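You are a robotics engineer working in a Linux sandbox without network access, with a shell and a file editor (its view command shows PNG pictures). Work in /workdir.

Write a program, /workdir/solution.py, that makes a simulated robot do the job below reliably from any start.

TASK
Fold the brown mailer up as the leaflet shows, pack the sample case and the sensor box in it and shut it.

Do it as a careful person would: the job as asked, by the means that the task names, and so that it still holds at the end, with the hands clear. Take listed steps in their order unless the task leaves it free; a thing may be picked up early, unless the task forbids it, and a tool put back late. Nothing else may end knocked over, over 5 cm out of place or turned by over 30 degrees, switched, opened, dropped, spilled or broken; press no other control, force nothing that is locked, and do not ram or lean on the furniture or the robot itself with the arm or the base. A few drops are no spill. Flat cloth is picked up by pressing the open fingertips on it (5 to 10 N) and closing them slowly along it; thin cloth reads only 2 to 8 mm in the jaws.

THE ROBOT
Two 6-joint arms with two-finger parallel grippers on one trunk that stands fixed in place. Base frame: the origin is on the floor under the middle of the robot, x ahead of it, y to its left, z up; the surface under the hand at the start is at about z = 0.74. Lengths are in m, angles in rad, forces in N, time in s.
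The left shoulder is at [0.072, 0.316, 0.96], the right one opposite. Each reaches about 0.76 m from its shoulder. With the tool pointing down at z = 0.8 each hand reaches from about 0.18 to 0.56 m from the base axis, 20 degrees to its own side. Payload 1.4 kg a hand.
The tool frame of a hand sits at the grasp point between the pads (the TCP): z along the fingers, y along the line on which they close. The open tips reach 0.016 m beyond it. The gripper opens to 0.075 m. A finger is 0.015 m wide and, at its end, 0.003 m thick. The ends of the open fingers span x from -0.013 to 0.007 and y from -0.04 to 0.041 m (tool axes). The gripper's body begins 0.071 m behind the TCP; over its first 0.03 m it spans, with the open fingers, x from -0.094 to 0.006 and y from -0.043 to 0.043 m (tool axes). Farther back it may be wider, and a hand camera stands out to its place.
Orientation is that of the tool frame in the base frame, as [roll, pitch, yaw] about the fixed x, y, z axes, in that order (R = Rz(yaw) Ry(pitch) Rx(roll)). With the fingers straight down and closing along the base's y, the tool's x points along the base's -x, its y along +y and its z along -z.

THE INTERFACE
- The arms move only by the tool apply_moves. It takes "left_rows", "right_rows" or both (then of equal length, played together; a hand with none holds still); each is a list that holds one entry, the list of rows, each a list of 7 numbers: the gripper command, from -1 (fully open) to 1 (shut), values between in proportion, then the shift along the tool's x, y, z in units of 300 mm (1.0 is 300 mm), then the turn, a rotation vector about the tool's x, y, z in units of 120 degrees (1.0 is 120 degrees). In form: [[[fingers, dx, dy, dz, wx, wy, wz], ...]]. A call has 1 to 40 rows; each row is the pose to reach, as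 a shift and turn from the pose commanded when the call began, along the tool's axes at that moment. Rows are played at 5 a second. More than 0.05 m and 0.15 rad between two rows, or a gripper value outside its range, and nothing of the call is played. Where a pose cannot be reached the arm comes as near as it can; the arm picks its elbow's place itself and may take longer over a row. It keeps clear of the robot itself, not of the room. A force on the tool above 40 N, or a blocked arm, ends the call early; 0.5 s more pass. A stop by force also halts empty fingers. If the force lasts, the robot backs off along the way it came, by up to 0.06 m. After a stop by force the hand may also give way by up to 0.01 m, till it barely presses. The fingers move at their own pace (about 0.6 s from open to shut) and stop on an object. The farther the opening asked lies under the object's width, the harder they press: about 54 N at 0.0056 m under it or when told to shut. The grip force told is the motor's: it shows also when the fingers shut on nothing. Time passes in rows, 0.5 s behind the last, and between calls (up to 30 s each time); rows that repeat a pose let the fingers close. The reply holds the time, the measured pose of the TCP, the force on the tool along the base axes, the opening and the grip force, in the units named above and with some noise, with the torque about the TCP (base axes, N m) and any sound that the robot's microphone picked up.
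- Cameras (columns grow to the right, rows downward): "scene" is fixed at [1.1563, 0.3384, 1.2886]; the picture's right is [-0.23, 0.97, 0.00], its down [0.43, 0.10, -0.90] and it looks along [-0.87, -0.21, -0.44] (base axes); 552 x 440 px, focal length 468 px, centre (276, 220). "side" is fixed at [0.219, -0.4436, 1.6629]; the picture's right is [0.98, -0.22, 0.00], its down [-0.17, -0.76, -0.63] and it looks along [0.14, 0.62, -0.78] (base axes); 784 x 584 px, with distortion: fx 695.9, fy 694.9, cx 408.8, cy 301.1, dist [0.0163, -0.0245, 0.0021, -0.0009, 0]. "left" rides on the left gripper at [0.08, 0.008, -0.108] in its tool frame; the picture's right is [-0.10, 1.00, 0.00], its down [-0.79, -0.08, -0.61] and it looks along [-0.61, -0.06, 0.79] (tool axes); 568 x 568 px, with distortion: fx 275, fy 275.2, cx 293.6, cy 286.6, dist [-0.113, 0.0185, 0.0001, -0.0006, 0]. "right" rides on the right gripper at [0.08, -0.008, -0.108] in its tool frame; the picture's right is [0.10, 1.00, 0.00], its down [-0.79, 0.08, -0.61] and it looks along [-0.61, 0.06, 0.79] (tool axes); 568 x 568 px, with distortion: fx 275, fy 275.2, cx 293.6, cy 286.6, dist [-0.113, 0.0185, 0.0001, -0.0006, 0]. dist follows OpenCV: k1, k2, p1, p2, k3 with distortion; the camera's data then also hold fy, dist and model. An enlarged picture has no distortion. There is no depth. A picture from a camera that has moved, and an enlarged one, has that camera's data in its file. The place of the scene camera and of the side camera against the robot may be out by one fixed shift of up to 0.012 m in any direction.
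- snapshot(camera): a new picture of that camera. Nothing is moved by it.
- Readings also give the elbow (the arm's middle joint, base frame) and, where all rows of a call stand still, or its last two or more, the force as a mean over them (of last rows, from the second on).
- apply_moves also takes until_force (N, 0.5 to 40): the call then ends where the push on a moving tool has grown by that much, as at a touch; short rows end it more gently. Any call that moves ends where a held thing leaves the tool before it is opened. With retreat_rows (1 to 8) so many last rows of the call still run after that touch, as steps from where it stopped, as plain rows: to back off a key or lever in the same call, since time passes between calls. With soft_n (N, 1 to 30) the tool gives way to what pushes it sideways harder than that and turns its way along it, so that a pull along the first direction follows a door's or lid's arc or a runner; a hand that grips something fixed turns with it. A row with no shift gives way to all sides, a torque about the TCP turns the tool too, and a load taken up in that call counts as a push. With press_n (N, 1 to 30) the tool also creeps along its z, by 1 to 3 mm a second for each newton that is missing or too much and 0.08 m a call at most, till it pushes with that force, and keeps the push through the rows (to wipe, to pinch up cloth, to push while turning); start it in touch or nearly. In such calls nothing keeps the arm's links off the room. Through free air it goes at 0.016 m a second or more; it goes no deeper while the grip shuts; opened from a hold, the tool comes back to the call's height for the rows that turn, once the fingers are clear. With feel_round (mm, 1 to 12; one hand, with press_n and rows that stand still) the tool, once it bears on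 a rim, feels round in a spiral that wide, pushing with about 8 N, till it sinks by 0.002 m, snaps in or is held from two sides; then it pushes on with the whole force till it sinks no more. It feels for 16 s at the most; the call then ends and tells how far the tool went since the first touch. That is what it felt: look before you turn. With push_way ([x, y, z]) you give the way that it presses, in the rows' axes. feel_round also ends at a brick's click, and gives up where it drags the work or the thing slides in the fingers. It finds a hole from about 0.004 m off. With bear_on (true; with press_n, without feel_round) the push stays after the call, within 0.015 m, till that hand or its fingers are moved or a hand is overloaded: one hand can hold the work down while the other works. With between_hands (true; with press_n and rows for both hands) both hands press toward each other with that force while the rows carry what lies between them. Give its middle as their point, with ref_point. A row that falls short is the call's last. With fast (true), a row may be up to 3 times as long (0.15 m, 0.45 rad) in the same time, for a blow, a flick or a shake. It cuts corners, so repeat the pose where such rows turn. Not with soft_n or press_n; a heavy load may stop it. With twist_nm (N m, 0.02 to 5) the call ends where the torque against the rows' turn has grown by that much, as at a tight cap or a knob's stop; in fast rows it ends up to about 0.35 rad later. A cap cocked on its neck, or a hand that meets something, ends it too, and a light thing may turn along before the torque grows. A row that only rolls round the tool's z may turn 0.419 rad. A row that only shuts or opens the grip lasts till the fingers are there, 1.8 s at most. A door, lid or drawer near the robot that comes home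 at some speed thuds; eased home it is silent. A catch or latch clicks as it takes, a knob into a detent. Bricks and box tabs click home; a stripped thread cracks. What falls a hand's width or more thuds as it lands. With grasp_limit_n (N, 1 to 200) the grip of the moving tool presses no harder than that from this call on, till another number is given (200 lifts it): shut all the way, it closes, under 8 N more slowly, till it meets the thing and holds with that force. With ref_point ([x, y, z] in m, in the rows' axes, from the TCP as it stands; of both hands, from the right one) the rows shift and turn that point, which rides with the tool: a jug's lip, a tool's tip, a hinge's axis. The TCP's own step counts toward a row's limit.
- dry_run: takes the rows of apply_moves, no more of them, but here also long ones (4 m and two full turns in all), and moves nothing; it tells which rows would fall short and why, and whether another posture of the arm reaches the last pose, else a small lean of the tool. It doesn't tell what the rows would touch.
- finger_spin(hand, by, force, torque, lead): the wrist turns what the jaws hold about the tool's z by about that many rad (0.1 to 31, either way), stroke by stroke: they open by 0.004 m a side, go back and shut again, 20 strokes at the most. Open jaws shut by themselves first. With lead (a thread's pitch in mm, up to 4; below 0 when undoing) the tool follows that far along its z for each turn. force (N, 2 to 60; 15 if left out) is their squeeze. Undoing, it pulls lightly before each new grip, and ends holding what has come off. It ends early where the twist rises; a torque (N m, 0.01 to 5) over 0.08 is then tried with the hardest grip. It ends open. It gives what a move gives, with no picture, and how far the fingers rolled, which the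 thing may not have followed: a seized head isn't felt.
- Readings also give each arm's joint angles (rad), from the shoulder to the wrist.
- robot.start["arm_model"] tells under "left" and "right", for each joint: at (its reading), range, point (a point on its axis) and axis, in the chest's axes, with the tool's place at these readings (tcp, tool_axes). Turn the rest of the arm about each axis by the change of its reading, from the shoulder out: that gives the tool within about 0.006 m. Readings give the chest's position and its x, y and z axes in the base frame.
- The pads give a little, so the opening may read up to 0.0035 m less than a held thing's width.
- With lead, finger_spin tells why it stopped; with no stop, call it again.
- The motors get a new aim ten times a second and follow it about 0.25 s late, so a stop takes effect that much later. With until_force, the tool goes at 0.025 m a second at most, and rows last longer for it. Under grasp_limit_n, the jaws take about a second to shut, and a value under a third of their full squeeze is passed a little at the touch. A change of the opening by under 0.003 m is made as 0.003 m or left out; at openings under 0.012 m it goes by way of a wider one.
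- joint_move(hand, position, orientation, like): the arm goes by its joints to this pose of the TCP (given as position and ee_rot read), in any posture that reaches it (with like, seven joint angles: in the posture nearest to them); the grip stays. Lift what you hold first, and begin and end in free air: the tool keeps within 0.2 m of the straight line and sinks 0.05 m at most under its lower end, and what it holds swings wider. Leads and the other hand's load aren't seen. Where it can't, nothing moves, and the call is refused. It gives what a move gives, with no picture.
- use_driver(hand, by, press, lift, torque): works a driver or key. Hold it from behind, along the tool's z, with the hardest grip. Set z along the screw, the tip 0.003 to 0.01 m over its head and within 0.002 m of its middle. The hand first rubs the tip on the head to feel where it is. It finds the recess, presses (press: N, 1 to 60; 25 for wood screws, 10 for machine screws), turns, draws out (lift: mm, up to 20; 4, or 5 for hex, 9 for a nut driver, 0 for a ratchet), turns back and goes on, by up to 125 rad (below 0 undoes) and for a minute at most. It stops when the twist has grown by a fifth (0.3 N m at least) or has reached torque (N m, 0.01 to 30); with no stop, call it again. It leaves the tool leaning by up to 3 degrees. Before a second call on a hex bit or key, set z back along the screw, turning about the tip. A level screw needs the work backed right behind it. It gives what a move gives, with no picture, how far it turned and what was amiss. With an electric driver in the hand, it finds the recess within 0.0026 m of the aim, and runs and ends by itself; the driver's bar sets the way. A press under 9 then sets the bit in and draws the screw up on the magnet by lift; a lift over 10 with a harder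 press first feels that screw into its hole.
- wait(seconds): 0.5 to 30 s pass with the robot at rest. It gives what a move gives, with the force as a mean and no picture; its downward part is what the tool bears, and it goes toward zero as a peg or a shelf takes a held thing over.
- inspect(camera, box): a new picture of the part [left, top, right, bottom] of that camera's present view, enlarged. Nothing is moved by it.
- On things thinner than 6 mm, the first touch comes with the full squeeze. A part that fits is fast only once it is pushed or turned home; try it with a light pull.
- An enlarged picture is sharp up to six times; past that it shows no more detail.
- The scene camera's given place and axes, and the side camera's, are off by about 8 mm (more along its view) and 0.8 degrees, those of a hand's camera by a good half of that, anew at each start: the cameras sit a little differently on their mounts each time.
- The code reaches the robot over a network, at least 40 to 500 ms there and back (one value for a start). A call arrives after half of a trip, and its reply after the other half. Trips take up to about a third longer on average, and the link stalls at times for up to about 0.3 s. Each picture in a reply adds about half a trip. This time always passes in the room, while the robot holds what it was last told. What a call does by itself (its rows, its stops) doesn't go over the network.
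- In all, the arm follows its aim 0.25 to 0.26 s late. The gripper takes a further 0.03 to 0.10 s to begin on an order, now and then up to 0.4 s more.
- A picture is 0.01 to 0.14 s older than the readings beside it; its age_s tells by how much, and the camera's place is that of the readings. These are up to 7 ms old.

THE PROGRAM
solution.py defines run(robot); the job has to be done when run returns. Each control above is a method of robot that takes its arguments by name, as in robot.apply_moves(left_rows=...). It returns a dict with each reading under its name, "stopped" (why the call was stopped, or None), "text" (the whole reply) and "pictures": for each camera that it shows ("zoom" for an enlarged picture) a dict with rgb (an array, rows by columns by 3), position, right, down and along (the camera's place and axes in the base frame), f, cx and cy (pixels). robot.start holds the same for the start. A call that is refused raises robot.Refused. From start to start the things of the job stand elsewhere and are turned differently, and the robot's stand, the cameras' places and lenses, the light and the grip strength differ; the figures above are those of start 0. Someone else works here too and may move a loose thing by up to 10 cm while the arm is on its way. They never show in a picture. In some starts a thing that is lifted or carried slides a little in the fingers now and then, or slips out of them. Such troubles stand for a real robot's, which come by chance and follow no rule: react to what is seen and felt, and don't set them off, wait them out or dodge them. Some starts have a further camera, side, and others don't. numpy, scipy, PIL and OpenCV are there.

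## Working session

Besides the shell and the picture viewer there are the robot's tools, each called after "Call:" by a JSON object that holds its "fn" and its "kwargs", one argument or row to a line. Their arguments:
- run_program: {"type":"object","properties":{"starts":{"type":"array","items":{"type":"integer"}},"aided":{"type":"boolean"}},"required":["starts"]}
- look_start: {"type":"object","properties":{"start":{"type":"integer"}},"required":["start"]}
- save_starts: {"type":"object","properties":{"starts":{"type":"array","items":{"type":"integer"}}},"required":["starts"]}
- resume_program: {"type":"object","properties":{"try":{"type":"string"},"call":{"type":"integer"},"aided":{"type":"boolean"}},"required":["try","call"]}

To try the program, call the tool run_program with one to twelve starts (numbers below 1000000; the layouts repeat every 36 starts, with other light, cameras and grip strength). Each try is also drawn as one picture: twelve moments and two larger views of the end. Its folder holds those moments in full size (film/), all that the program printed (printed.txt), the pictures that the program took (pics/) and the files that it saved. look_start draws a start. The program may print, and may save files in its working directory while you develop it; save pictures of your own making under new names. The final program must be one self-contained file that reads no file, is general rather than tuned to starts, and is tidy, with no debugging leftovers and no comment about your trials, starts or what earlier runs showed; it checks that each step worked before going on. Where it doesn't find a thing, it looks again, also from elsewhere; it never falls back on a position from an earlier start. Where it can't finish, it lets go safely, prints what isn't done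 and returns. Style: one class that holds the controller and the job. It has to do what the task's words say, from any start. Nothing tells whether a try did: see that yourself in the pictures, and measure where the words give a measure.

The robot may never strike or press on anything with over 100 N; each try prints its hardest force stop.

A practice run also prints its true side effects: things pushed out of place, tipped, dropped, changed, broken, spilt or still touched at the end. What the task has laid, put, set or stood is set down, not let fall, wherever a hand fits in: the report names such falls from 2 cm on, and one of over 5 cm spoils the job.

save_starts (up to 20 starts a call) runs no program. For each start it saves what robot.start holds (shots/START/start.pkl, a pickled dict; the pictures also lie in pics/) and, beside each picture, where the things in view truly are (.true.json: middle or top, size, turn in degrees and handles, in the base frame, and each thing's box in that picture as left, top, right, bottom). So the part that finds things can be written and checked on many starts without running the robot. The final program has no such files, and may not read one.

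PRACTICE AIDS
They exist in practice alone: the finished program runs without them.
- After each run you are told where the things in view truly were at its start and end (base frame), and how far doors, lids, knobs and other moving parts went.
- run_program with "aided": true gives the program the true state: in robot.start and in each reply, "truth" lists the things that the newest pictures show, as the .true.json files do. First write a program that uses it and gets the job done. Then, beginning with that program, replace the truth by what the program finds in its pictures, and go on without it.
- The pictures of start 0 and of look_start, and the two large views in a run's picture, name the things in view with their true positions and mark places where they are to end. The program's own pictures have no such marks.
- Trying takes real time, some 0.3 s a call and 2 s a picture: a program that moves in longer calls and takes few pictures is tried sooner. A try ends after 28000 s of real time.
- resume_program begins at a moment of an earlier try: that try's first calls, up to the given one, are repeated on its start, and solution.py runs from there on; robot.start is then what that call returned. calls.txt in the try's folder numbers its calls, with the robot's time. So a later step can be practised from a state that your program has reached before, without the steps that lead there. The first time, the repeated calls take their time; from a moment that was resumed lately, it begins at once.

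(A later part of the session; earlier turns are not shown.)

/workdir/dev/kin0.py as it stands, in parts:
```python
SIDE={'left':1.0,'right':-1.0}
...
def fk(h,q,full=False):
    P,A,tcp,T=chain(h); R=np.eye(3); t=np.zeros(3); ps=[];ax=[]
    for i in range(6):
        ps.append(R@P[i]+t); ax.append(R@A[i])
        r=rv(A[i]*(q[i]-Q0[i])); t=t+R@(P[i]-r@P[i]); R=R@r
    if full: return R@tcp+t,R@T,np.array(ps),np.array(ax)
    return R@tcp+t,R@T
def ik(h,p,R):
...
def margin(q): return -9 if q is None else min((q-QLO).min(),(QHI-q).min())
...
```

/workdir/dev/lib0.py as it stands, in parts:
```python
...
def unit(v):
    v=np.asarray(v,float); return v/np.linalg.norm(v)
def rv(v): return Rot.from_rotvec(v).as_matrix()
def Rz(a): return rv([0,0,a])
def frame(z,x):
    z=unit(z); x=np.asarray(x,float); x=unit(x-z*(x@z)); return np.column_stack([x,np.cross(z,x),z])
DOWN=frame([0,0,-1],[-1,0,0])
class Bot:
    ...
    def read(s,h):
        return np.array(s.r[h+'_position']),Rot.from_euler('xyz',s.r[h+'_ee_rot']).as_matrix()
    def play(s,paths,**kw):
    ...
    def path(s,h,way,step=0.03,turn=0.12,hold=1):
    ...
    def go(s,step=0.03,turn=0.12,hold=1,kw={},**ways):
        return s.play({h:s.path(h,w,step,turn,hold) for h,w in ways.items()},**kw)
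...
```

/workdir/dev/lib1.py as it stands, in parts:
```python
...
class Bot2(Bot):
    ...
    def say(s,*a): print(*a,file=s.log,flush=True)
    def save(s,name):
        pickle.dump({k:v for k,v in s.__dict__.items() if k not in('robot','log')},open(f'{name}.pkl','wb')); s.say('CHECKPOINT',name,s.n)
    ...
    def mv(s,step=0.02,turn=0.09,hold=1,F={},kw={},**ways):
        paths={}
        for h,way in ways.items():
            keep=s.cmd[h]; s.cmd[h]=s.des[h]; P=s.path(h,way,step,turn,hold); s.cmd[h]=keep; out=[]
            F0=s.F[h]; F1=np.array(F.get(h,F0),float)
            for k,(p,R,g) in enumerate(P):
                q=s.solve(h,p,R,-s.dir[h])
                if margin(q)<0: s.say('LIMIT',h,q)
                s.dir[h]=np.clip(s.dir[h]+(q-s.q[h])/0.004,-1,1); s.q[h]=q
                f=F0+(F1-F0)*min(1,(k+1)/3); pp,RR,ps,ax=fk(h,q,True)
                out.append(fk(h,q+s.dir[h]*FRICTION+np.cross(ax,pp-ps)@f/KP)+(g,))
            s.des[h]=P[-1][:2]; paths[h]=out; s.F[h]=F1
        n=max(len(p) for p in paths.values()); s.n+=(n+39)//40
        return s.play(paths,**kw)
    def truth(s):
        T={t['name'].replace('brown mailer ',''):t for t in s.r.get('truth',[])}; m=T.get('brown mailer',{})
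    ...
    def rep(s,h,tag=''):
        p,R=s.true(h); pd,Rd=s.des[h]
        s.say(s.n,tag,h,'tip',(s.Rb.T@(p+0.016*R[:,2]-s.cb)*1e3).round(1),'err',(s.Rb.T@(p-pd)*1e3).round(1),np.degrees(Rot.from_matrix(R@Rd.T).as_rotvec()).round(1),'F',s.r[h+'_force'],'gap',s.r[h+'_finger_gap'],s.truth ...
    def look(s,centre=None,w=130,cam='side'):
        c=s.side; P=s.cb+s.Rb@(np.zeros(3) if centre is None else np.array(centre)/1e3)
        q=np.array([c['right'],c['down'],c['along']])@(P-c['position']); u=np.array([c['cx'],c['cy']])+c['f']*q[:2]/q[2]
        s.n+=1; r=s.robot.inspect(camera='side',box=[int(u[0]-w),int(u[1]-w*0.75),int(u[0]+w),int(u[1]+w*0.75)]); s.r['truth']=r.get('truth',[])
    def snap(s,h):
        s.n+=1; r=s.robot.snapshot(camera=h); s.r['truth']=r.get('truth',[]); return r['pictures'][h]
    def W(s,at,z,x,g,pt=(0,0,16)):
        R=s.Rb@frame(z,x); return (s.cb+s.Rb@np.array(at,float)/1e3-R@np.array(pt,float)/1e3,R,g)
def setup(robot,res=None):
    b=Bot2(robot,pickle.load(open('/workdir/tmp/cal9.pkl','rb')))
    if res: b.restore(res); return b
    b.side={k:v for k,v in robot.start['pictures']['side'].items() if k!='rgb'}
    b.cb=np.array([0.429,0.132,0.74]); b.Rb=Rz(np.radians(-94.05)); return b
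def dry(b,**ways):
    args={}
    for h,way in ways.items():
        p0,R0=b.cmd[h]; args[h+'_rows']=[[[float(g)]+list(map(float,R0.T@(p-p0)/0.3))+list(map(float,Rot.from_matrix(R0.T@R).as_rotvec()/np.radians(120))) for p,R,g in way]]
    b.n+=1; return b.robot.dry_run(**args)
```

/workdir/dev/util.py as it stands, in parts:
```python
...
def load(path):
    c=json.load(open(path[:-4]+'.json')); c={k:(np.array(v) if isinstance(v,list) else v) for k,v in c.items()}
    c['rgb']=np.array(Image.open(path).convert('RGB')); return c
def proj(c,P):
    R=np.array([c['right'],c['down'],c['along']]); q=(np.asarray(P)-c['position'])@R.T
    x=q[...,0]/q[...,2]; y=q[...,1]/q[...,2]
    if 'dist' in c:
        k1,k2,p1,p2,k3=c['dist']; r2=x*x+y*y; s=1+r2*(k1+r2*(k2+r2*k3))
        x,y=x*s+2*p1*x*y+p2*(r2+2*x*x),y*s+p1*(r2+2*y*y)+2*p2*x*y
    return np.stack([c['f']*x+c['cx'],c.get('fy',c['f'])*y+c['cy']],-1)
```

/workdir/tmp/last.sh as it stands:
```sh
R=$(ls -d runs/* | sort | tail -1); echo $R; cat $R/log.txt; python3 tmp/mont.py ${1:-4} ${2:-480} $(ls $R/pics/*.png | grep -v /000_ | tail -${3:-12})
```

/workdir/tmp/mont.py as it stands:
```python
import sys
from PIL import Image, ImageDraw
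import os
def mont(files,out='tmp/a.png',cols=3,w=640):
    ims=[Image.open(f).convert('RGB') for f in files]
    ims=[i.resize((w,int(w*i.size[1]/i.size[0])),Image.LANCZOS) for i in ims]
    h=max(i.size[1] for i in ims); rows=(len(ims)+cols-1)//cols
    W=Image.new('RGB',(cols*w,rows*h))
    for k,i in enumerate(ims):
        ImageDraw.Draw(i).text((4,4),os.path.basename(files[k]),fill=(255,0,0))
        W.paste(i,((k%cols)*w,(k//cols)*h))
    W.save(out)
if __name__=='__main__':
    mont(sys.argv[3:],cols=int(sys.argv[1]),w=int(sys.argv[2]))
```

Call:
{"fn": "run_program", "kwargs": {
  "starts": [9]
}}

```text
start 9: the program ran to its end; ended at 7 s after 18 calls; force stops 0; side effects: none; picture: runs/007_start9/film.png
truly, at the start (base frame, m): brown mailer middle [0.429, 0.132, 0.741], turned -94.0 degrees; sample case middle [0.54, 0.487, 0.749], turned -173.0 degrees; brown mailer inside top [0.433, 0.132, 0.743], turned -94.0 degrees; sensor box middle [0.63, -0.147, 0.75], turned -137.0 degrees; brown mailer left inner wall middle [0.444, 0.344, 0.741], turned to 0.0 degrees (shut 90.0, open 0.0); brown mailer left front ear middle [0.341, 0.274, 0.741], turned to -0.0 degrees (shut 90.0, open 0.0); brown mailer left wall top middle [0.441, 0.309, 0.741], turned to 0.0 degrees (shut 90.0, open 0.0); brown mailer right inner wall middle [0.414, -0.079, 0.741], turned to 0.0 degrees (shut 90.0, open 0.0); brown mailer left outer wall middle [0.439, 0.273, 0.741], turned to 0.0 degrees (shut 90.0, open 0.0); brown mailer right wall top middle [0.417, -0.044, 0.741], turned to 0.0 degrees (shut 90.0, open 0.0)
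truly, at the end (base frame, m): brown mailer middle [0.429, 0.132, 0.741], turned -94.0 degrees; sample case middle [0.54, 0.487, 0.749], turned -173.0 degrees; brown mailer inside top [0.433, 0.132, 0.743], turned -94.0 degrees; sensor box middle [0.63, -0.147, 0.75], turned -137.0 degrees; brown mailer left outer wall middle [0.439, 0.273, 0.741], turned to 0.0 degrees (shut 90.0, open 0.0); brown mailer left back ear middle [0.536, 0.26, 0.741], turned to 0.0 degrees (shut 90.0, open 0.0); brown mailer back wall middle [0.528, 0.125, 0.741], turned to -0.0 degrees (shut 90.0, open 0.0); brown mailer left wall top middle [0.441, 0.309, 0.741], turned to 0.0 degrees (shut 90.0, open 0.0); brown mailer left front ear middle [0.341, 0.274, 0.741], turned to -0.0 degrees (shut 90.0, open 0.0); brown mailer front wall middle [0.331, 0.139, 0.741], turned to 0.0 degrees (shut 90.0, open 0.0); brown mailer left inner wall middle [0.444, 0.344, 0.741], turned to 0.0 degrees (shut 90.0, open 0.0); brown mailer right front ear middle [0.322, 0.005, 0.741], turned to -0.0 degrees (shut 90.0, open 0.0); brown mailer left lid wing middle [0.635, 0.24, 0.741], turned to 0.0 degrees (shut 90.0, open 0.0); brown mailer right outer wall middle [0.419, -0.008, 0.741], turned to 0.0 degrees (shut 90.0, open 0.0); brown mailer lid middle [0.625, 0.119, 0.741], turned to -0.0 degrees (shut 90.0, open 0.0); brown mailer right wall top middle [0.417, -0.044, 0.741], turned to 0.0 degrees (shut 90.0, open 0.0)
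truly, parts that move: brown mailer left inner wall turns from 90 (shut) to 0 (open) degrees: 0 at the start, 0 to 0 on the way, 0 at the end; brown mailer left front ear turns from 90 (shut) to 0 (open) degrees: -0 at the start, -0 to -0 on the way, -0 at the end; brown mailer left wall top turns from 90 (shut) to 0 (open) degrees: 0 at the start, 0 to 0 on the way, 0 at the end; brown mailer right inner wall turns from 90 (shut) to 0 (open) degrees: 0 at the start, 0 to 0 on the way, 0 at the end; brown mailer left outer wall turns from 90 (shut) to 0 (open) degrees: 0 at the start, 0 to 0 on the way, 0 at the end; brown mailer right wall top turns from 90 (shut) to 0 (open) degrees: 0 at the start, 0 to 0 on the way, 0 at the end; brown mailer left back ear turns from 90 (shut) to 0 (open) degrees: 0 at the start, 0 to 0 on the way, 0 at the end; brown mailer back wall turns from 90 (shut) to 0 (open) degrees: -0 at the start, -0 to -0 on the way, -0 at the end
```

```bash
cd /workdir; sh tmp/last.sh 2 700
```

```text
runs/007_start9
0.1984257698059082 {'stopped': None, 'text': 'every row is in reach', 'every row is in reach': '', 'pictures': {}}
nat 150 every row is in reach
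nat 130 every row is in reach
nat 110 every row is in reach
nat 90 every row is in reach
nat 80 every row is in reach
nat 70 every row is in reach
nat 60 left hand would fall short: row 1 (row 1: the arm would meet the other arm; short by 0.009 m and 0.0 rad; another posture of the arm reaches the last pose)
out 150 every row is in reach
out 130 every row is in reach
out 110 every row is in reach
out 90 left hand would fall short: row 1 (row 1: the arm would meet the other arm; short by 0.023 m and 0.087 rad; another posture of the arm reaches the last pose)
right hand would fall short: row 1 (row 1: the arm would meet the other arm; short by 0.023 m and 0.07 rad; another posture of the arm reaches the last pose)
out 80 left hand would fall short: row 1 (row 1: the arm would meet the other arm; short by 0.035 m and 0.14 rad; another posture of the arm reaches the last pose)
right hand would fall short: row 1 (row 1: the arm would meet the other arm; short by 0.034 m and 0.105 rad; another posture of the arm reaches the last pose)
out 70 left hand would fall short: row 1 (row 1: the arm would meet the other arm; short by 0.046 m and 0.175 rad; another posture of the arm reaches the last pose)
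right hand would fall short: row 1 (row 1: the arm would meet the other arm; short by 0.036 m and 0.105 rad; another posture of the arm reaches the last pose)
out 60 left hand would fall short: row 1 (row 1: the arm would meet the other arm; short by 0.056 m and 0.209 rad; another posture of the arm reaches the last pose)
right hand would fall short: row 1 (row 1: the arm would meet the other arm; short by 0.059 m and 0.175 rad; no clear posture reaches the last pose from here; it does with the tool turned by [-0.017, -0.262, 0.0] rad about the base axes)
clock: 6.6
left_position: [0.4519, 0.1973, 0.8426]
left_ee_rot: [3.11, -0.007, 3.045]
left_force: [1.4, -0.5, 2.2]
left_moment: [-0.06, 0.05, -0.07]
left_finger_gap: 0.0
left_finger_force: 40.9
left_joint angles: [0.253, 0.787, 0.0, 1.278, 1.087, 1.602, 0.157]
left_elbow: [0.2611, 0.2481, 1.146]
left hand out of reach, approached as far as the arm can: row 18 (row 18: the arm would meet the other arm; short by 0.029 m and 0.0 rad)
right_position: [0.3166, 0.0628, 0.9228]
right_ee_rot: [-2.969, 0.01, -1.608]
right_force: [-5.1, -10.7, -3.7]
right_moment: [0.14, 0.03, -0.04]
right_finger_gap: 0.0749
right_finger_force: 0.1
right_joint angles: [1.056, 0.794, 0.0, 0.955, 1.304, 1.719, -0.485]
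right_elbow: [0.162, -0.1188, 1.145]
right hand out of reach, approached as far as the arm can: row 18 (row 18: the arm would meet the other arm; short by 0.018 m and 0.052 rad)
left joints allow a turn about the tool's z of: [0.0, -1.92]
right joints allow a turn about the tool's z of: [0.0, 0.0]
chest position: [0.0, 0.0, 0.9601]
chest axes: [[1.0, 0.0, 0.0], [0.0, 1.0, 0.0], [0.0, 0.0, 1.0]] None
```

View /workdir/tmp/a.png

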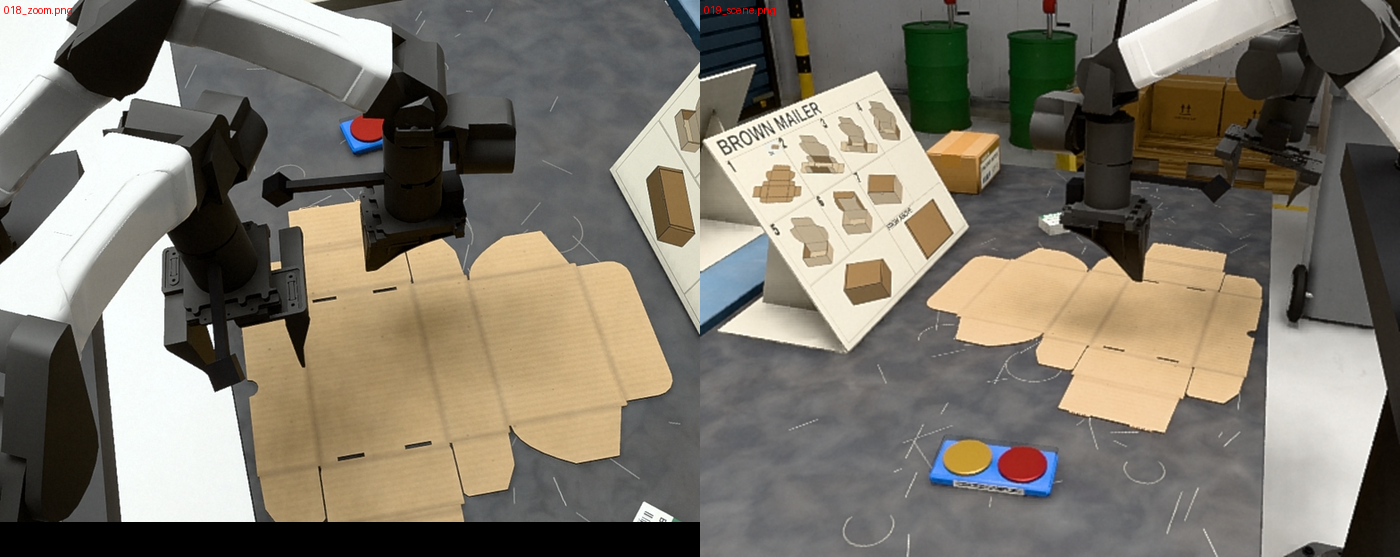

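```bash
cd /workdir; cat > dev/col0.py <<'E'
def line(a,b,n): return list(np.linspace(a,b,n))
# spheres in tool frame (mm): x,y,z,r
BODY=np.array(line([-44,0,-100,29],[-44,0,-180,30],5)+[[x,y,-76,15] for x in(-84,-58,-32,-7) for y in(-30,-10,10,30)]+[[-86,0,-98,16]]+line([0,0,-124,6],[64,0,-124,6],5)+[[84,0,-122,18]])/1e3
FINGER=np.array([[0,1.5,13,3.5],[-4,2,4,5],[-1,4,-10,7],[-18,4,-10,7],[-3,7,-28,9],[-20,7,-28,9],[-37,7,-28,9],[-6,12,-53,13],[-30,12,-53,13],[-55,12,-53,13],[-84,12,-60,13]])/1e3
def spheres(h,q,gap):
    p,R,ps,ax=fk(h,q,True)
    F=FINGER+[0,gap/2,0,0]; T=np.vstack([BODY,F,F*[1,-1,1,1]]); hand=np.c_[p+T[:,:3]@R.T,T[:,3]]
    f=rv(ax[1]*np.arctan2(0.06,0.245))@unit(ps[3]-ps[2]); up=np.cross(f,ax[1]); d=unit(ps[4]-ps[3]); o=np.cross(d,ax[1])
    A=line(np.r_[ps[1],0.04],np.r_[ps[2],0.035],7)+[np.r_[ps[2]+s*0.018*ax[1],0.04] for s in(1,-1)]+[np.r_[ps[2]+0.055*up+0.04*f,0.042]]+line(np.r_[ps[2]+0.06*up+0.08*f,0.03],np.r_[ps[3]-0.04*f,0.03],5)+[np.r_[ps[3]+s*0.008*ax[1],0.037] for s in(1,-1)]+[np.r_[ps[3]+0.02*d+0.05*o,0.03],np.r_[ps[4]+0.055*o,0.034],np.r_[ps[4]+0.08*o,0.034]]
    return np.vstack([A,hand])
def apart(A,B,arg=False):
    D=np.linalg.norm(A[:,None,:3]-B[None,:,:3],axis=2)-A[:,3:]-B[:,3]
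    return (D.min(),)+np.unravel_index(D.argmin(),D.shape) if arg else D.min()
E
cat > dev/e4.py <<'E'
def run(robot):
    b=setup(robot); rng=np.random.default_rng(int(robot.start['left_position'][0]*1e4)); out=[]
    b.go(left=[([0.36,0.33,0.88],DOWN,1)],right=[([0.36,-0.33,0.88],DOWN,1)])
    while len(out)<350:
        P={};c=np.array([rng.uniform(0.3,0.5),rng.uniform(-0.08,0.08),0.82])
        for h in SIDE:
            for i in range(1000):
                p=c+[rng.normal()*0.06,SIDE[h]*rng.uniform(0,0.14),rng.uniform(-0.04,0.08)]
                R=rv(np.r_[rng.normal(size=2)*0.4,0])@Rz(rng.uniform(-2.4,1.0)*SIDE[h])@DOWN
                if margin(ik(h,p,R))>0.1 and margin(ik(h,p+[0,0.12*SIDE[h],0],R))>0.1: break
            P[h]=(p,R)
        d=[apart(*[spheres(h,ik(h,P[h][0]+[0,k*SIDE[h],0],P[h][1]),0) for h in SIDE],True) for k in(0,0.01,0.03,0.06)]
        if not -0.015<d[0][0]<0.04 or not(d[0][0]<d[1][0]<d[2][0]<d[3][0]): continue
        r=dry(b,**{h:[(P[h][0]+[0,0.12*SIDE[h],0],P[h][1],1),P[h]+(1,)] for h in SIDE})
        out.append((P,d[0],r['text']))
    pickle.dump(out,open('dry.pkl','wb'))
E
cat dev/lib0.py dev/kin0.py dev/lib1.py dev/col0.py dev/e4.py > solution.py
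cat > tmp/sph.py <<'E'
import sys,pickle; sys.path.insert(0,'dev'); from util import *
for f in('lib0','kin0','lib1','col0'): exec(open(f'dev/{f}.py').read())
ims=[]
for f in('018_zoom','019_scene'):
    c=load(f'runs/007_start9/pics/{f}.png'); im=c['rgb'].copy()
    for h,q in(('left',[0.253, 0.787, 1.278, 1.087, 1.602, 0.157]),('right',[1.056, 0.794, 0.955, 1.304, 1.719, -0.485])):
        S=spheres(h,np.array(q),0.075*(h=='right'))
        for s,u in zip(S,proj(c,S[:,:3])): cv2.circle(im,(int(u[0]),int(u[1])),int(s[3]*c['f']/((s[:3]-c['position'])@c['along'])),(0,255,0),1)
    ims.append(cv2.resize(im,(900,680)))
Image.fromarray(np.hstack(ims)).save('tmp/a.png')
E
python3 tmp/sph.py
```

```text
(no output)
```

View /workdir/tmp/a.png

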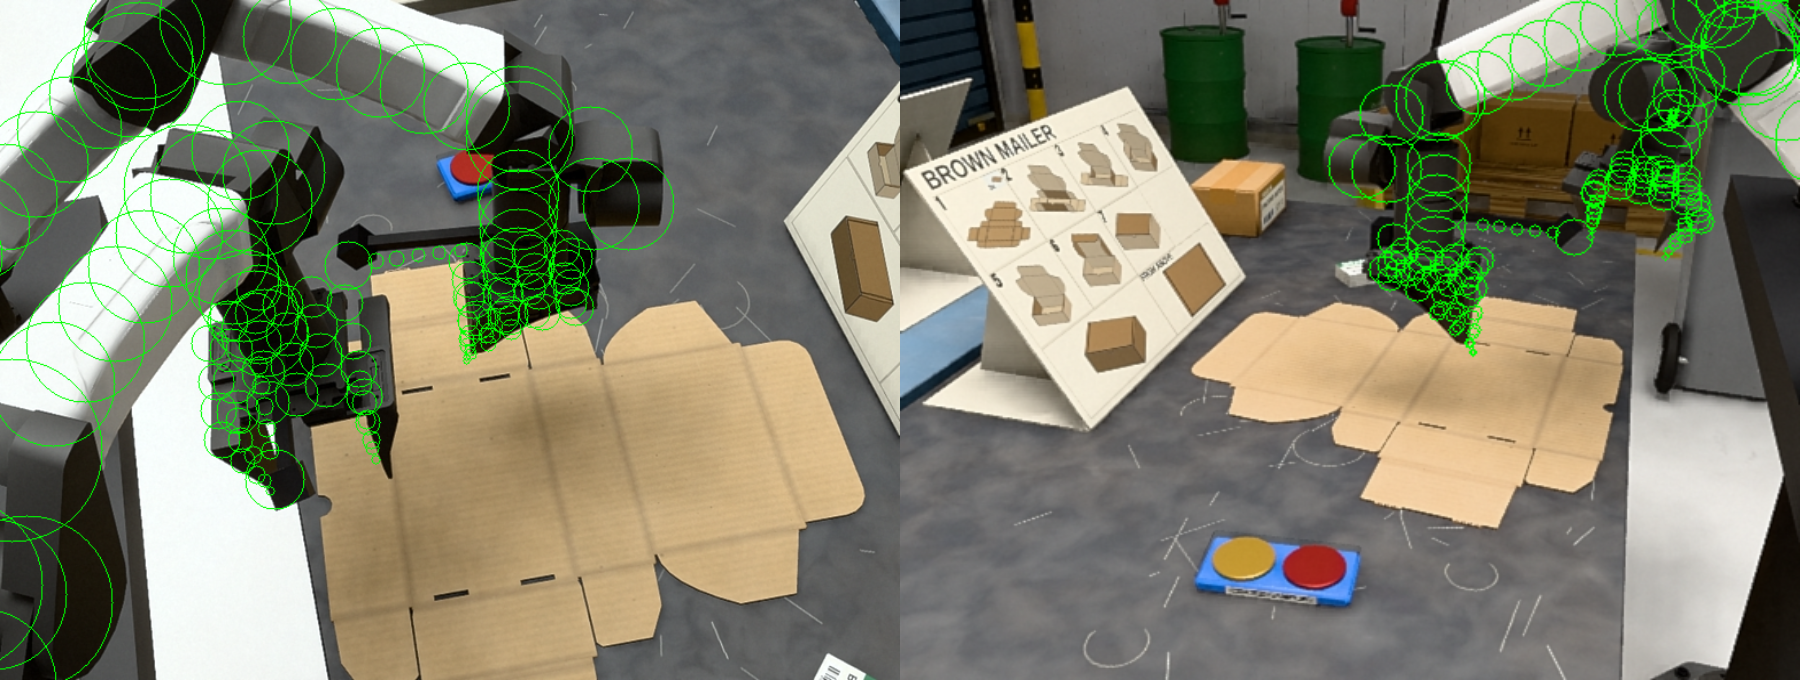

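Call:
{"fn": "run_program", "kwargs": {
  "starts": [9]
}}

```text
start 9: the program ran to its end; ended at 57 s after 351 calls; force stops 0; side effects: none; picture: runs/008_start9/film.png
truly, at the start (base frame, m): brown mailer middle [0.429, 0.132, 0.741], turned -94.0 degrees; sample case middle [0.54, 0.487, 0.749], turned -173.0 degrees; brown mailer inside top [0.433, 0.132, 0.743], turned -94.0 degrees; sensor box middle [0.63, -0.147, 0.75], turned -137.0 degrees; brown mailer left inner wall middle [0.444, 0.344, 0.741], turned to 0.0 degrees (shut 90.0, open 0.0); brown mailer left front ear middle [0.341, 0.274, 0.741], turned to -0.0 degrees (shut 90.0, open 0.0); brown mailer left wall top middle [0.441, 0.309, 0.741], turned to 0.0 degrees (shut 90.0, open 0.0); brown mailer right inner wall middle [0.414, -0.079, 0.741], turned to 0.0 degrees (shut 90.0, open 0.0); brown mailer left outer wall middle [0.439, 0.273, 0.741], turned to 0.0 degrees (shut 90.0, open 0.0); brown mailer right wall top middle [0.417, -0.044, 0.741], turned to 0.0 degrees (shut 90.0, open 0.0)
truly, at the end (base frame, m): brown mailer middle [0.429, 0.132, 0.741], turned -94.0 degrees; sample case middle [0.54, 0.487, 0.749], turned -173.0 degrees; brown mailer inside top [0.433, 0.132, 0.743], turned -94.0 degrees; sensor box middle [0.63, -0.147, 0.75], turned -137.0 degrees; brown mailer left front ear middle [0.341, 0.274, 0.741], turned to -0.0 degrees (shut 90.0, open 0.0); brown mailer left wall top middle [0.441, 0.309, 0.741], turned to 0.0 degrees (shut 90.0, open 0.0); brown mailer left inner wall middle [0.444, 0.344, 0.741], turned to 0.0 degrees (shut 90.0, open 0.0); brown mailer left outer wall middle [0.439, 0.273, 0.741], turned to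 0.0 degrees (shut 90.0, open 0.0); brown mailer left back ear middle [0.536, 0.26, 0.741], turned to 0.0 degrees (shut 90.0, open 0.0); brown mailer front wall middle [0.331, 0.139, 0.741], turned to 0.0 degrees (shut 90.0, open 0.0); brown mailer right inner wall middle [0.414, -0.079, 0.741], turned to 0.0 degrees (shut 90.0, open 0.0); brown mailer back wall middle [0.528, 0.125, 0.741], turned to -0.0 degrees (shut 90.0, open 0.0); brown mailer left lid wing middle [0.635, 0.24, 0.741], turned to 0.0 degrees (shut 90.0, open 0.0); brown mailer right wall top middle [0.417, -0.044, 0.741], turned to 0.0 degrees (shut 90.0, open 0.0); brown mailer right front ear middle [0.322, 0.005, 0.741], turned to -0.0 degrees (shut 90.0, open 0.0); brown mailer right outer wall middle [0.419, -0.008, 0.741], turned to 0.0 degrees (shut 90.0, open 0.0)
truly, parts that move: brown mailer left inner wall turns from 90 (shut) to 0 (open) degrees: 0 at the start, 0 to 0 on the way, 0 at the end; brown mailer left front ear turns from 90 (shut) to 0 (open) degrees: -0 at the start, -0 to -0 on the way, -0 at the end; brown mailer left wall top turns from 90 (shut) to 0 (open) degrees: 0 at the start, 0 to 0 on the way, 0 at the end; brown mailer right inner wall turns from 90 (shut) to 0 (open) degrees: 0 at the start, 0 to 0 on the way, 0 at the end; brown mailer left outer wall turns from 90 (shut) to 0 (open) degrees: 0 at the start, 0 to 0 on the way, 0 at the end; brown mailer right wall top turns from 90 (shut) to 0 (open) degrees: 0 at the start, 0 to 0 on the way, 0 at the end; brown mailer front wall turns from 90 (shut) to 0 (open) degrees: 0 at the start, 0 to 0 on the way, 0 at the end; brown mailer left back ear turns from 90 (shut) to 0 (open) degrees: 0 at the start,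 0 to 0 on the way, 0 at the end
```

```bash
cd /workdir; cat > tmp/d.py <<'E'
import pickle,glob,numpy as np,collections
out=pickle.load(open(sorted(glob.glob('runs/*/dry.pkl'))[-1],'rb'))
def part(i): return 'upper' if i<7 else 'elbow' if i<10 else 'fore' if i<15 else 'wp' if i<18 else 'wy' if i<20 else 'cyl' if i<25 else 'body' if i<42 else 'cam' if i<48 else 'fing'
G=collections.defaultdict(lambda:([],[]))
for P,d,t in out:
    if 'row 1' in t: continue
    if 'fall short' in t and 'other arm' not in t: print(t[:150]); continue
    G[tuple(sorted((part(d[1]),part(d[2]))))]['other arm' in t].append(round(d[0]*1e3))
for k,(a,b) in sorted(G.items()): print(k,'free',sorted(a)[:8],'hit',sorted(b)[-8:])
E
python3 tmp/d.py
```

```text
left hand would fall short: row 2 (row 2: the arm would meet the robot's body; short by 0.12 m and 0.017 rad; no clear posture reaches the last pose f
('body', 'body') free [-15, -12, -10, -8, -7, -6, -4, -3] hit [-13]
('body', 'cam') free [-14, -13, -13, -12, -4, -4, -3, -3] hit []
('body', 'cyl') free [12, 39] hit []
('body', 'fing') free [-14, -7, -6, -5, -2, -2, 0, 1] hit [-5]
('body', 'wy') free [-9, -7, -4, -4, -3, -1, 0, 0] hit [-13, -12, -11, -8]
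('cam', 'cam') free [-12, -8, -6, 7, 8, 15, 15, 34] hit [-11]
('cam', 'cyl') free [-15, 5, 37, 38] hit []
('cam', 'fing') free [-9, -9, 13, 19, 22, 30, 33, 35] hit []
('cam', 'wp') free [-12, -2, 0, 30, 36] hit [-8]
('cam', 'wy') free [-11, -9, -8, -7, -6, -2, -1, 0] hit [-6]
('cyl', 'fing') free [-4, 6, 36] hit []
('cyl', 'wy') free [-5, -3, -3, 0, 4, 10, 14, 15] hit [-14, -13, -12, -12, -8, -7]
('elbow', 'wp') free [12, 29] hit []
('elbow', 'wy') free [23] hit []
('fing', 'fing') free [21, 31] hit []
('fing', 'wp') free [-3] hit []
('fing', 'wy') free [11, 24, 24, 30, 36] hit []
('fore', 'wp') free [] hit [-7, -4, 0]
('fore', 'wy') free [-15, 13, 25, 26, 29, 34, 39] hit [-7, 1]
('wp', 'wy') free [-12, -12, -10, -8, -5, -1, -1, 0] hit [-15, -11, -11, -7, -6, 0, 0, 8]
('wy', 'wy') free [-12, -12, -11, -10, -9, -6, -6, -6] hit [-13, -12, -11, -10, -10]
```

```bash
cd /workdir; python3 - <<'E'
s=open('dev/lib1.py').read()
s=s.replace("""        return s.play(paths,**kw)
""","""        c=min(apart(*[spheres(h,ik(h,*(paths[h][min(k,len(paths[h])-1)][:2] if h in paths else s.cmd[h])),0.0375*(1-(paths[h][min(k,len(paths[h])-1)][2] if h in paths else s.grip[h]))) for h in SIDE],True) for k in range(n))
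        if c[0]<0.01: s.say('CLEARANCE',s.n,c)
        r=s.play(paths,**kw)
        for l in r['text'].split('\\n'):
            if not l.startswith(('clock','left_','right_','chest','left joints','right joints')): s.say('   >',l)
        return r
""")
open('dev/lib1.py','w').write(s)
E
cat > dev/fake.py <<'E'
import sys,os,pickle
src=open('/workdir/solution.py').read(); exec(src)
class Fake:
    def __init__(s,n):
        s.start=pickle.load(open(f'/workdir/shots/{n}/start.pkl','rb')); s.r=dict(s.start); s.r['text']=''
        s.pose={h:(np.array(s.r[h+'_position']),Rot.from_euler('xyz',s.r[h+'_ee_rot']).as_matrix()) for h in SIDE}
    def apply_moves(s,**k):
        for h in SIDE:
            if h+'_rows' in k:
                w=k[h+'_rows'][0][-1]; p,R=s.pose[h]; p=p+R@np.array(w[1:4])*0.3; R=R@rv(np.array(w[4:])*np.radians(120)); s.pose[h]=(p,R)
                s.r[h+'_position']=list(p); s.r[h+'_ee_rot']=list(Rot.from_matrix(R).as_euler('xyz')); s.r[h+'_joint angles']=list(np.insert(ik(h,p,R),2,0)); s.r[h+'_finger_gap']=0.0375*(1-w[0])
        return dict(s.r)
    def inspect(s,**k): return {'pictures':{'zoom':None}}
    def snapshot(s,camera): return {'pictures':{camera:None}}
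    def wait(s,**k): return dict(s.r)
os.makedirs('/workdir/tmp/fake',exist_ok=True); os.chdir('/workdir/tmp/fake')
f=Fake(9)
_setup=setup
def setup(robot,res=None):
    b=_setup(robot,res); f.pose=dict(b.cmd); f.r=dict(b.r); f.r['text']=''; return b
run(f)
print(''.join(l for l in open('log.txt') if l.startswith(('LIMIT','CLEAR')))[:1500] or 'ok')
E
cat > dev/mk.sh <<'E'
cat dev/lib0.py dev/kin0.py dev/lib1.py dev/col0.py dev/$1.py > solution.py; python3 dev/fake.py
E
cat > dev/e3.py <<'E'
def run(robot):
    b=setup(robot); W=b.W
    dn=[0,0,-1]; X=85; L=[-95,40]; xl=[-0.2,-1,0]
    t=np.radians(10); z=[0,np.sin(t),-np.cos(t)]; xr=[1,0,0]
    R=frame(z,xr); sy=-np.sign(R[1,1]); pt=(0,37.5*sy,16)
    b.mv(left=[W(L+[150],dn,xl,1),W(L+[30],dn,xl,1)],step=0.03)
    b.mv(right=[W([200,-140,150],z,xr,-1,pt),W([X,-140,30],z,xr,-1,pt)],step=0.03)
    b.rep('left');b.rep('right')
    b.mv(left=[W(L+[3],dn,xl,1)],right=[W([X,-140,0],z,xr,-1,pt)],step=0.006);b.rep('left');b.rep('right')
    b.mv(left=[(None,)],right=[(None,)],F={'left':[0,0,-10],'right':[0,0,-2]},hold=3);b.rep('left');b.rep('right')
    b.look([50,-100,20],100); b.snap('right'); b.save('c1')
    for y in(-134,-130,-126,-122):
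        b.mv(right=[W([X,y,0],z,xr,-1,pt)],step=0.003); b.rep('right')
    b.snap('right')
    for a in(5,10,15,20,30,45,60,75,90):
        r=56 if a<20 else 52
        b.mv(right=[W([X,-66.5-r*np.cos(np.radians(a)),r*np.sin(np.radians(a))],z,xr,-1,pt)],step=0.004,F={'right':[0,0,0]}); b.rep('right',a)
        if a in(10,30,90): b.look([50,-100,20],100); b.snap('right')
E
sh dev/mk.sh e3
```

```text
ok
```

Call:
{"fn": "run_program", "kwargs": {
  "starts": [9],
  "aided": true
}}

```text
start 9: the program ran to its end; ended at 35 s after 26 calls; force stops 0; side effects: mailer is still touched; picture: runs/009_start9/film.png
truly, at the start (base frame, m): brown mailer middle [0.429, 0.132, 0.741], turned -94.0 degrees; sample case middle [0.54, 0.487, 0.749], turned -173.0 degrees; brown mailer inside top [0.433, 0.132, 0.743], turned -94.0 degrees; sensor box middle [0.63, -0.147, 0.75], turned -137.0 degrees; brown mailer left inner wall middle [0.444, 0.344, 0.741], turned to 0.0 degrees (shut 90.0, open 0.0); brown mailer left front ear middle [0.341, 0.274, 0.741], turned to -0.0 degrees (shut 90.0, open 0.0); brown mailer left wall top middle [0.441, 0.309, 0.741], turned to 0.0 degrees (shut 90.0, open 0.0); brown mailer right inner wall middle [0.414, -0.079, 0.741], turned to 0.0 degrees (shut 90.0, open 0.0); brown mailer left outer wall middle [0.439, 0.273, 0.741], turned to 0.0 degrees (shut 90.0, open 0.0); brown mailer right wall top middle [0.417, -0.044, 0.741], turned to 0.0 degrees (shut 90.0, open 0.0)
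truly, at the end (base frame, m): brown mailer middle [0.429, 0.132, 0.741], turned -94.0 degrees; sample case middle [0.54, 0.487, 0.749], turned -173.0 degrees; brown mailer inside top [0.433, 0.132, 0.743], turned -94.0 degrees; sensor box middle [0.63, -0.147, 0.75], turned -137.0 degrees; brown mailer left outer wall middle [0.439, 0.273, 0.742], turned to 0.0 degrees (shut 90.0, open 0.0); brown mailer left back ear middle [0.536, 0.26, 0.741], turned to 0.0 degrees (shut 90.0, open 0.0); brown mailer left wall top middle [0.441, 0.309, 0.742], turned to -0.0 degrees (shut 90.0, open 0.0); brown mailer right outer wall middle [0.42, -0.008, 0.742], turned to 0.0 degrees (shut 90.0, open 0.0); brown mailer back wall middle [0.528, 0.126, 0.741], turned to 0.0 degrees (shut 90.0, open 0.0); brown mailer right front ear middle [0.322, 0.004, 0.742], turned to -0.0 degrees (shut 90.0, open 0.0); brown mailer right wall top middle [0.417, -0.044, 0.742], turned to -0.0 degrees (shut 90.0, open 0.0); brown mailer left inner wall middle [0.444, 0.344, 0.742], turned to -0.0 degrees (shut 90.0, open 0.0); brown mailer front wall middle [0.331, 0.139, 0.742], turned to 0.5 degrees (shut 90.0, open 0.0); brown mailer left front ear middle [0.341, 0.274, 0.742], turned to -0.0 degrees (shut 90.0, open 0.0); brown mailer right inner wall middle [0.415, -0.079, 0.742], turned to -0.0 degrees (shut 90.0, open 0.0); brown mailer left lid wing middle [0.635, 0.24, 0.741], turned to 0.0 degrees (shut 90.0, open 0.0)
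truly, parts that move: brown mailer left inner wall turns from 90 (shut) to 0 (open) degrees: 0 at the start, 0 to 0 on the way, -0 at the end; brown mailer left front ear turns from 90 (shut) to 0 (open) degrees: -0 at the start, -0 to -0 on the way, -0 at the end; brown mailer left wall top turns from 90 (shut) to 0 (open) degrees: 0 at the start, 0 to 0 on the way, -0 at the end; brown mailer right inner wall turns from 90 (shut) to 0 (open) degrees: 0 at the start, 0 to 0 on the way, -0 at the end; brown mailer left outer wall turns from 90 (shut) to 0 (open) degrees: 0 at the start, 0 to 0 on the way, 0 at the end; brown mailer right wall top turns from 90 (shut) to 0 (open) degrees: 0 at the start, 0 to 0 on the way, -0 at the end; brown mailer left back ear turns from 90 (shut) to 0 (open) degrees: 0 at the start, 0 to 0 on the way, 0 at the end; brown mailer back wall turns from 90 (shut) to 0 (open) degrees: -0 at the start, -0 to -0 on the way, 0 at the end
```

```bash
cd /workdir; sh tmp/last.sh 3 520
```

```text
runs/009_start9
2  left tip [-92.2  37.   26. ] err [ 2.9 -2.8 -4. ] [ 0.3  0.5 -0.1] F [0.7, 0.9, 2.1] gap 0.0 box [0.429, 0.132, 0.741] -94.0 tilt 0 
2  right tip [  86.1 -103.2   35.2] err [ 1.  -0.1 -1.3] [-0.1  0.1 -0. ] F [-2.4, -7.8, 1.1] gap 0.0749 box [0.429, 0.132, 0.741] -94.0 tilt 0 
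3  left tip [-92.1  39.6   1.8] err [ 2.9 -0.4 -1.2] [ 0.2  0.1 -0.1] F [-0.6, -0.4, 2.0] gap 0.0 box [0.429, 0.132, 0.741] -94.0 tilt 0 
3  right tip [  86.8 -103.9    5.6] err [ 1.7 -0.8 -0.9] [-0.5  0.2 -0.2] F [1.1, 0.1, 2.7] gap 0.0749 box [0.429, 0.132, 0.741] -94.0 tilt 0 
4  left tip [-92.1  39.6  -0.3] err [ 2.9 -0.4 -3.3] [ 0.2 -0.  -0.1] F [4.9, -0.8, 12.9] gap 0.0 box [0.429, 0.132, 0.741] -94.0 tilt 0 
4  right tip [  87.5 -104.6    2.8] err [ 2.4 -1.4 -3.7] [-0.3  0.2 -0.3] F [2.0, 1.0, 4.6] gap 0.0749 box [0.429, 0.132, 0.741] -94.0 tilt 0 
CHECKPOINT c1 6
7  right tip [  87.3 -103.9    2. ] err [ 2.1 -6.6 -4.5] [-0.6  0.9  0. ] F [-7.2, -7.3, 2.1] gap 0.0749 box [0.429, 0.132, 0.741] -94.0 tilt 0 
8  right tip [  88.9 -100.2    2. ] err [ 3.6 -6.7 -4.4] [-1.   1.5 -0.1] F [-6.1, -7.2, 2.8] gap 0.0749 box [0.429, 0.132, 0.741] -94.0 tilt 0 
9  right tip [ 89.6 -95.9   2.1] err [ 4.3 -6.4 -4.3] [-1.   1.7 -0.1] F [-4.4, -7.1, 1.6] gap 0.0749 box [0.429, 0.132, 0.741] -94.0 tilt 0 
10  right tip [ 89.6 -93.8   2.3] err [ 4.2 -8.3 -4.2] [-1.1  1.7 -0.1] F [-6.6, -8.0, 1.9] gap 0.0749 box [0.429, 0.132, 0.741] -94.0 tilt 0 
12 5 right tip [ 88.9 -91.4   6.6] err [ 3.6 -5.7 -4.7] [-0.9  1.4 -0.1] F [1.3, 3.2, -3.8] gap 0.0749 box [0.429, 0.132, 0.741] -94.0 tilt 0 fw=1
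13 10 right tip [ 86.3 -89.   12.1] err [ 1.3 -4.  -4.1] [-0.2  0.9 -0.1] F [-0.7, -0.1, -3.8] gap 0.0749 box [0.429, 0.132, 0.741] -94.0 tilt 0 fw=1
16 15 right tip [ 85.8 -87.2  16.3] err [ 0.8 -3.3 -4.6] [-0.   0.8 -0.1] F [-1.9, 0.0, -3.6] gap 0.0749 box [0.429, 0.132, 0.741] -94.0 tilt 0 
17 20 right tip [ 84.9 -80.9  23.1] err [-0.1 -2.3 -1.2] [ 0.2  0.7 -0.1] F [-4.9, -6.0, -0.9] gap 0.0749 box [0.429, 0.132, 0.741] -94.0 tilt 0 
18 30 right tip [ 84.7 -77.   30. ] err [-0.3 -2.2 -2.5] [0.  0.7 0. ] F [-1.6, -0.4, -3.7] gap 0.0749 box [0.429, 0.132, 0.741] -94.0 tilt 0 
21 45 right tip [ 85.2 -67.9  41. ] err [ 0.1 -1.4 -2.3] [-0.1  0.6  0.4] F [-3.0, -3.3, -1.6] gap 0.0749 box [0.429, 0.132, 0.741] -94.0 tilt 0 
22 60 right tip [ 83.6 -58.3  52.3] err [-1.4 -2.5  0.8] [0.1 0.5 0.1] F [-7.2, -9.1, -1.3] gap 0.0749 box [0.429, 0.132, 0.741] -94.0 tilt 0 
23 75 right tip [ 84.8 -44.4  57.2] err [-0.2 -1.2  0.5] [0.  0.5 0. ] F [-7.5, -10.1, -0.6] gap 0.0749 box [0.429, 0.132, 0.741] -94.0 tilt 0 
24 90 right tip [ 84.5 -31.2  59.6] err [-0.5 -1.6  1.1] [ 0.   0.4 -0. ] F [-7.6, -9.8, 0.0] gap 0.0749 box [0.429, 0.132, 0.741] -94.0 tilt 0 
```

View /workdir/tmp/a.png

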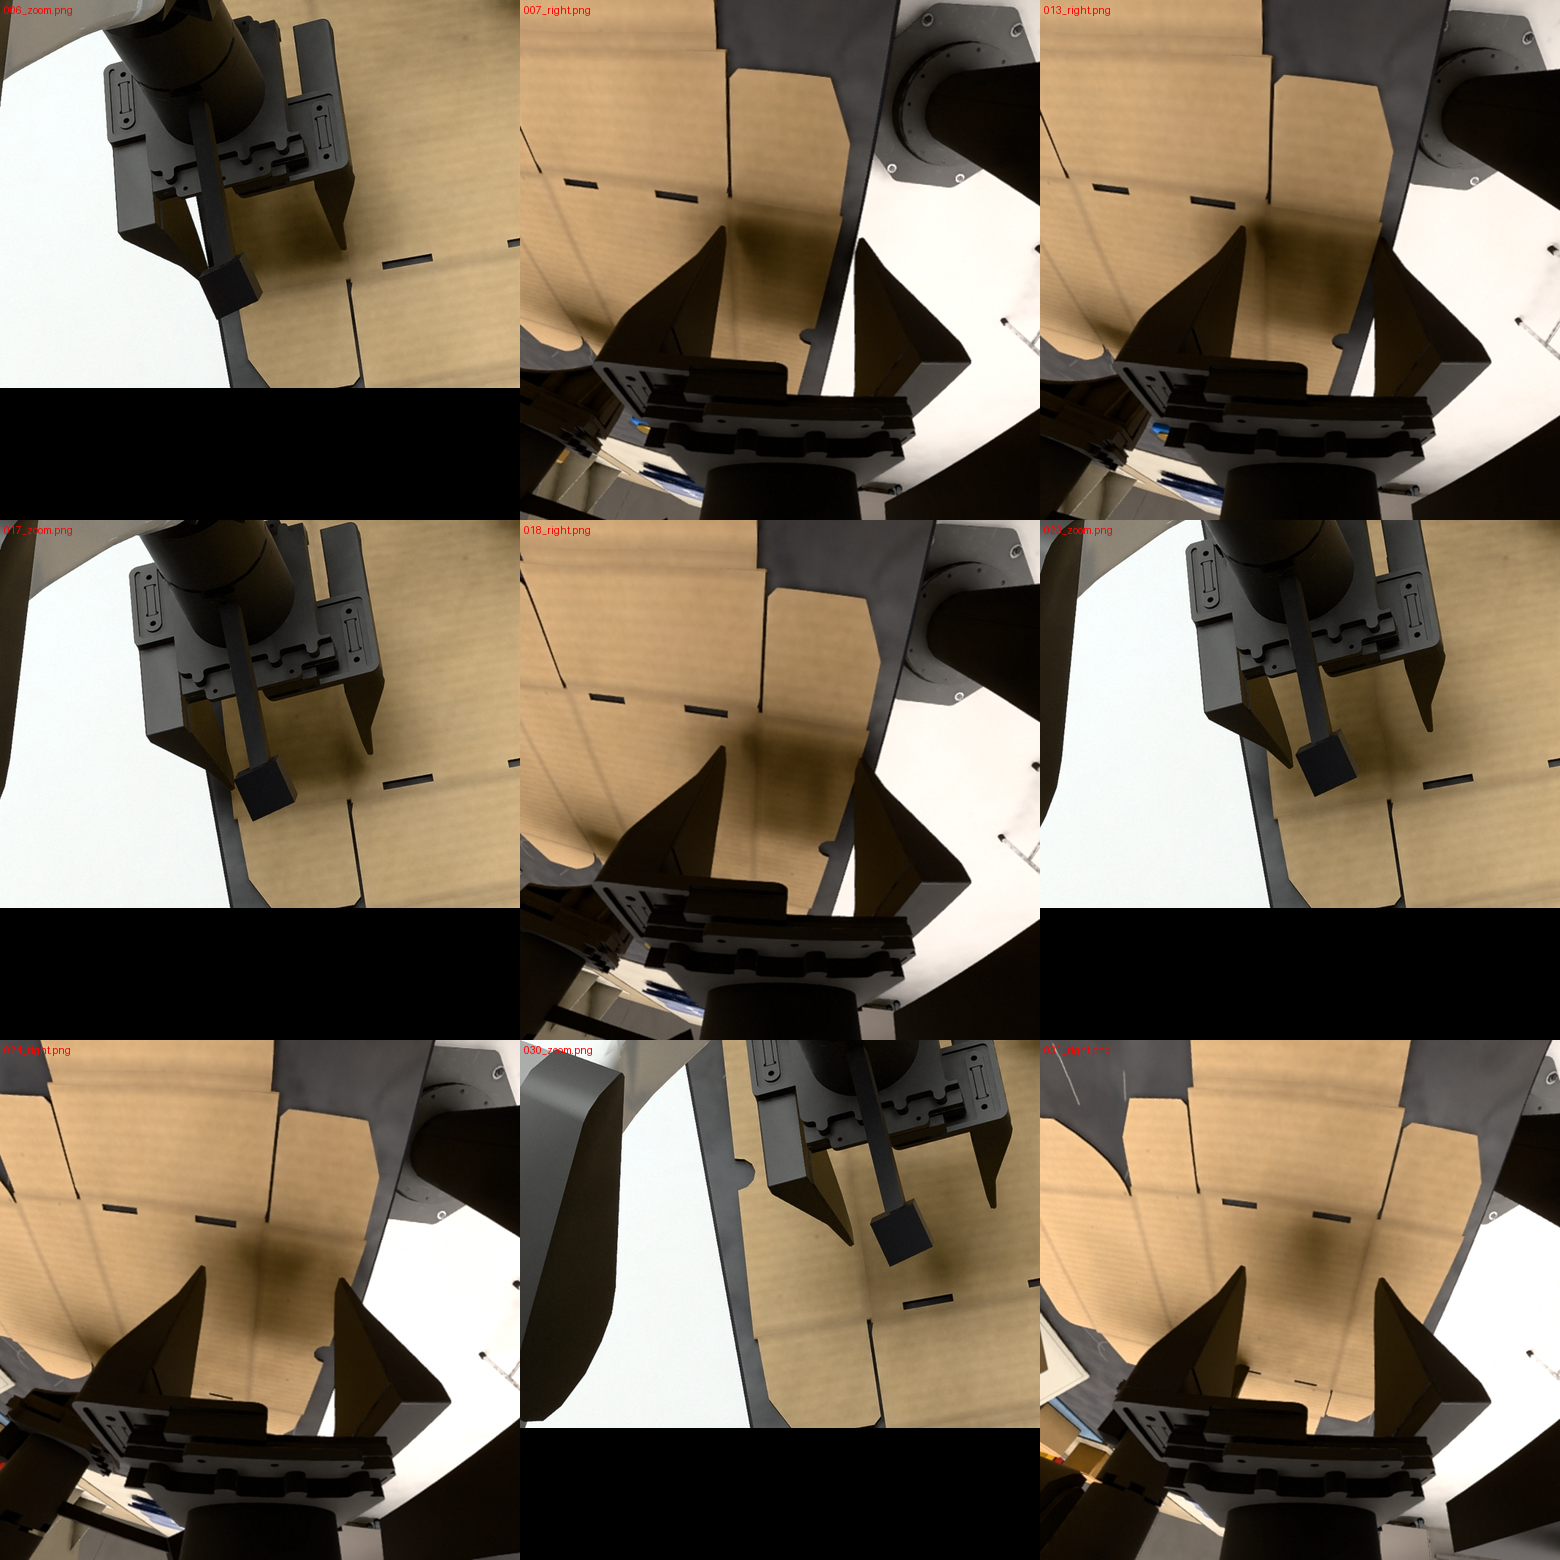

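```bash
cd /workdir; cat > dev/e3.py <<'E'
def run(robot):
    b=setup(robot,'/workdir/runs/009_start9/c1.pkl'); W=b.W
    X=85; xr=[1,0,0]
    for tilt,f in((3,4),(3,8),(25,4),(25,8),(45,4),(45,8)):
        t=np.radians(tilt); z=[0,np.sin(t),-np.cos(t)]
        R=frame(z,xr); sy=-np.sign(R[1,1]); pt=(0,37.5*sy,16)
        b.say('---',tilt,f)
        b.mv(right=[W([X,-137,12],z,xr,-1,pt)],F={'right':[0,0,0]})
        b.mv(right=[W([X,-137,-4],z,xr,-1,pt),W([X,-130,-4],z,xr,-1,pt)],step=0.003); b.rep('right')
        b.mv(right=[(None,)],F={'right':b.Rb@[0,f,0]},hold=3); b.rep('right')
        for a in(5,10,15,25):
            r=63
            b.mv(right=[W([X,-66.5-r*np.cos(np.radians(a)),r*np.sin(np.radians(a))-4],z,xr,-1,pt)],step=0.002); b.rep('right',a)
            if a==10: b.snap('right')
E
sh dev/mk.sh e3
```

```text
ok
```

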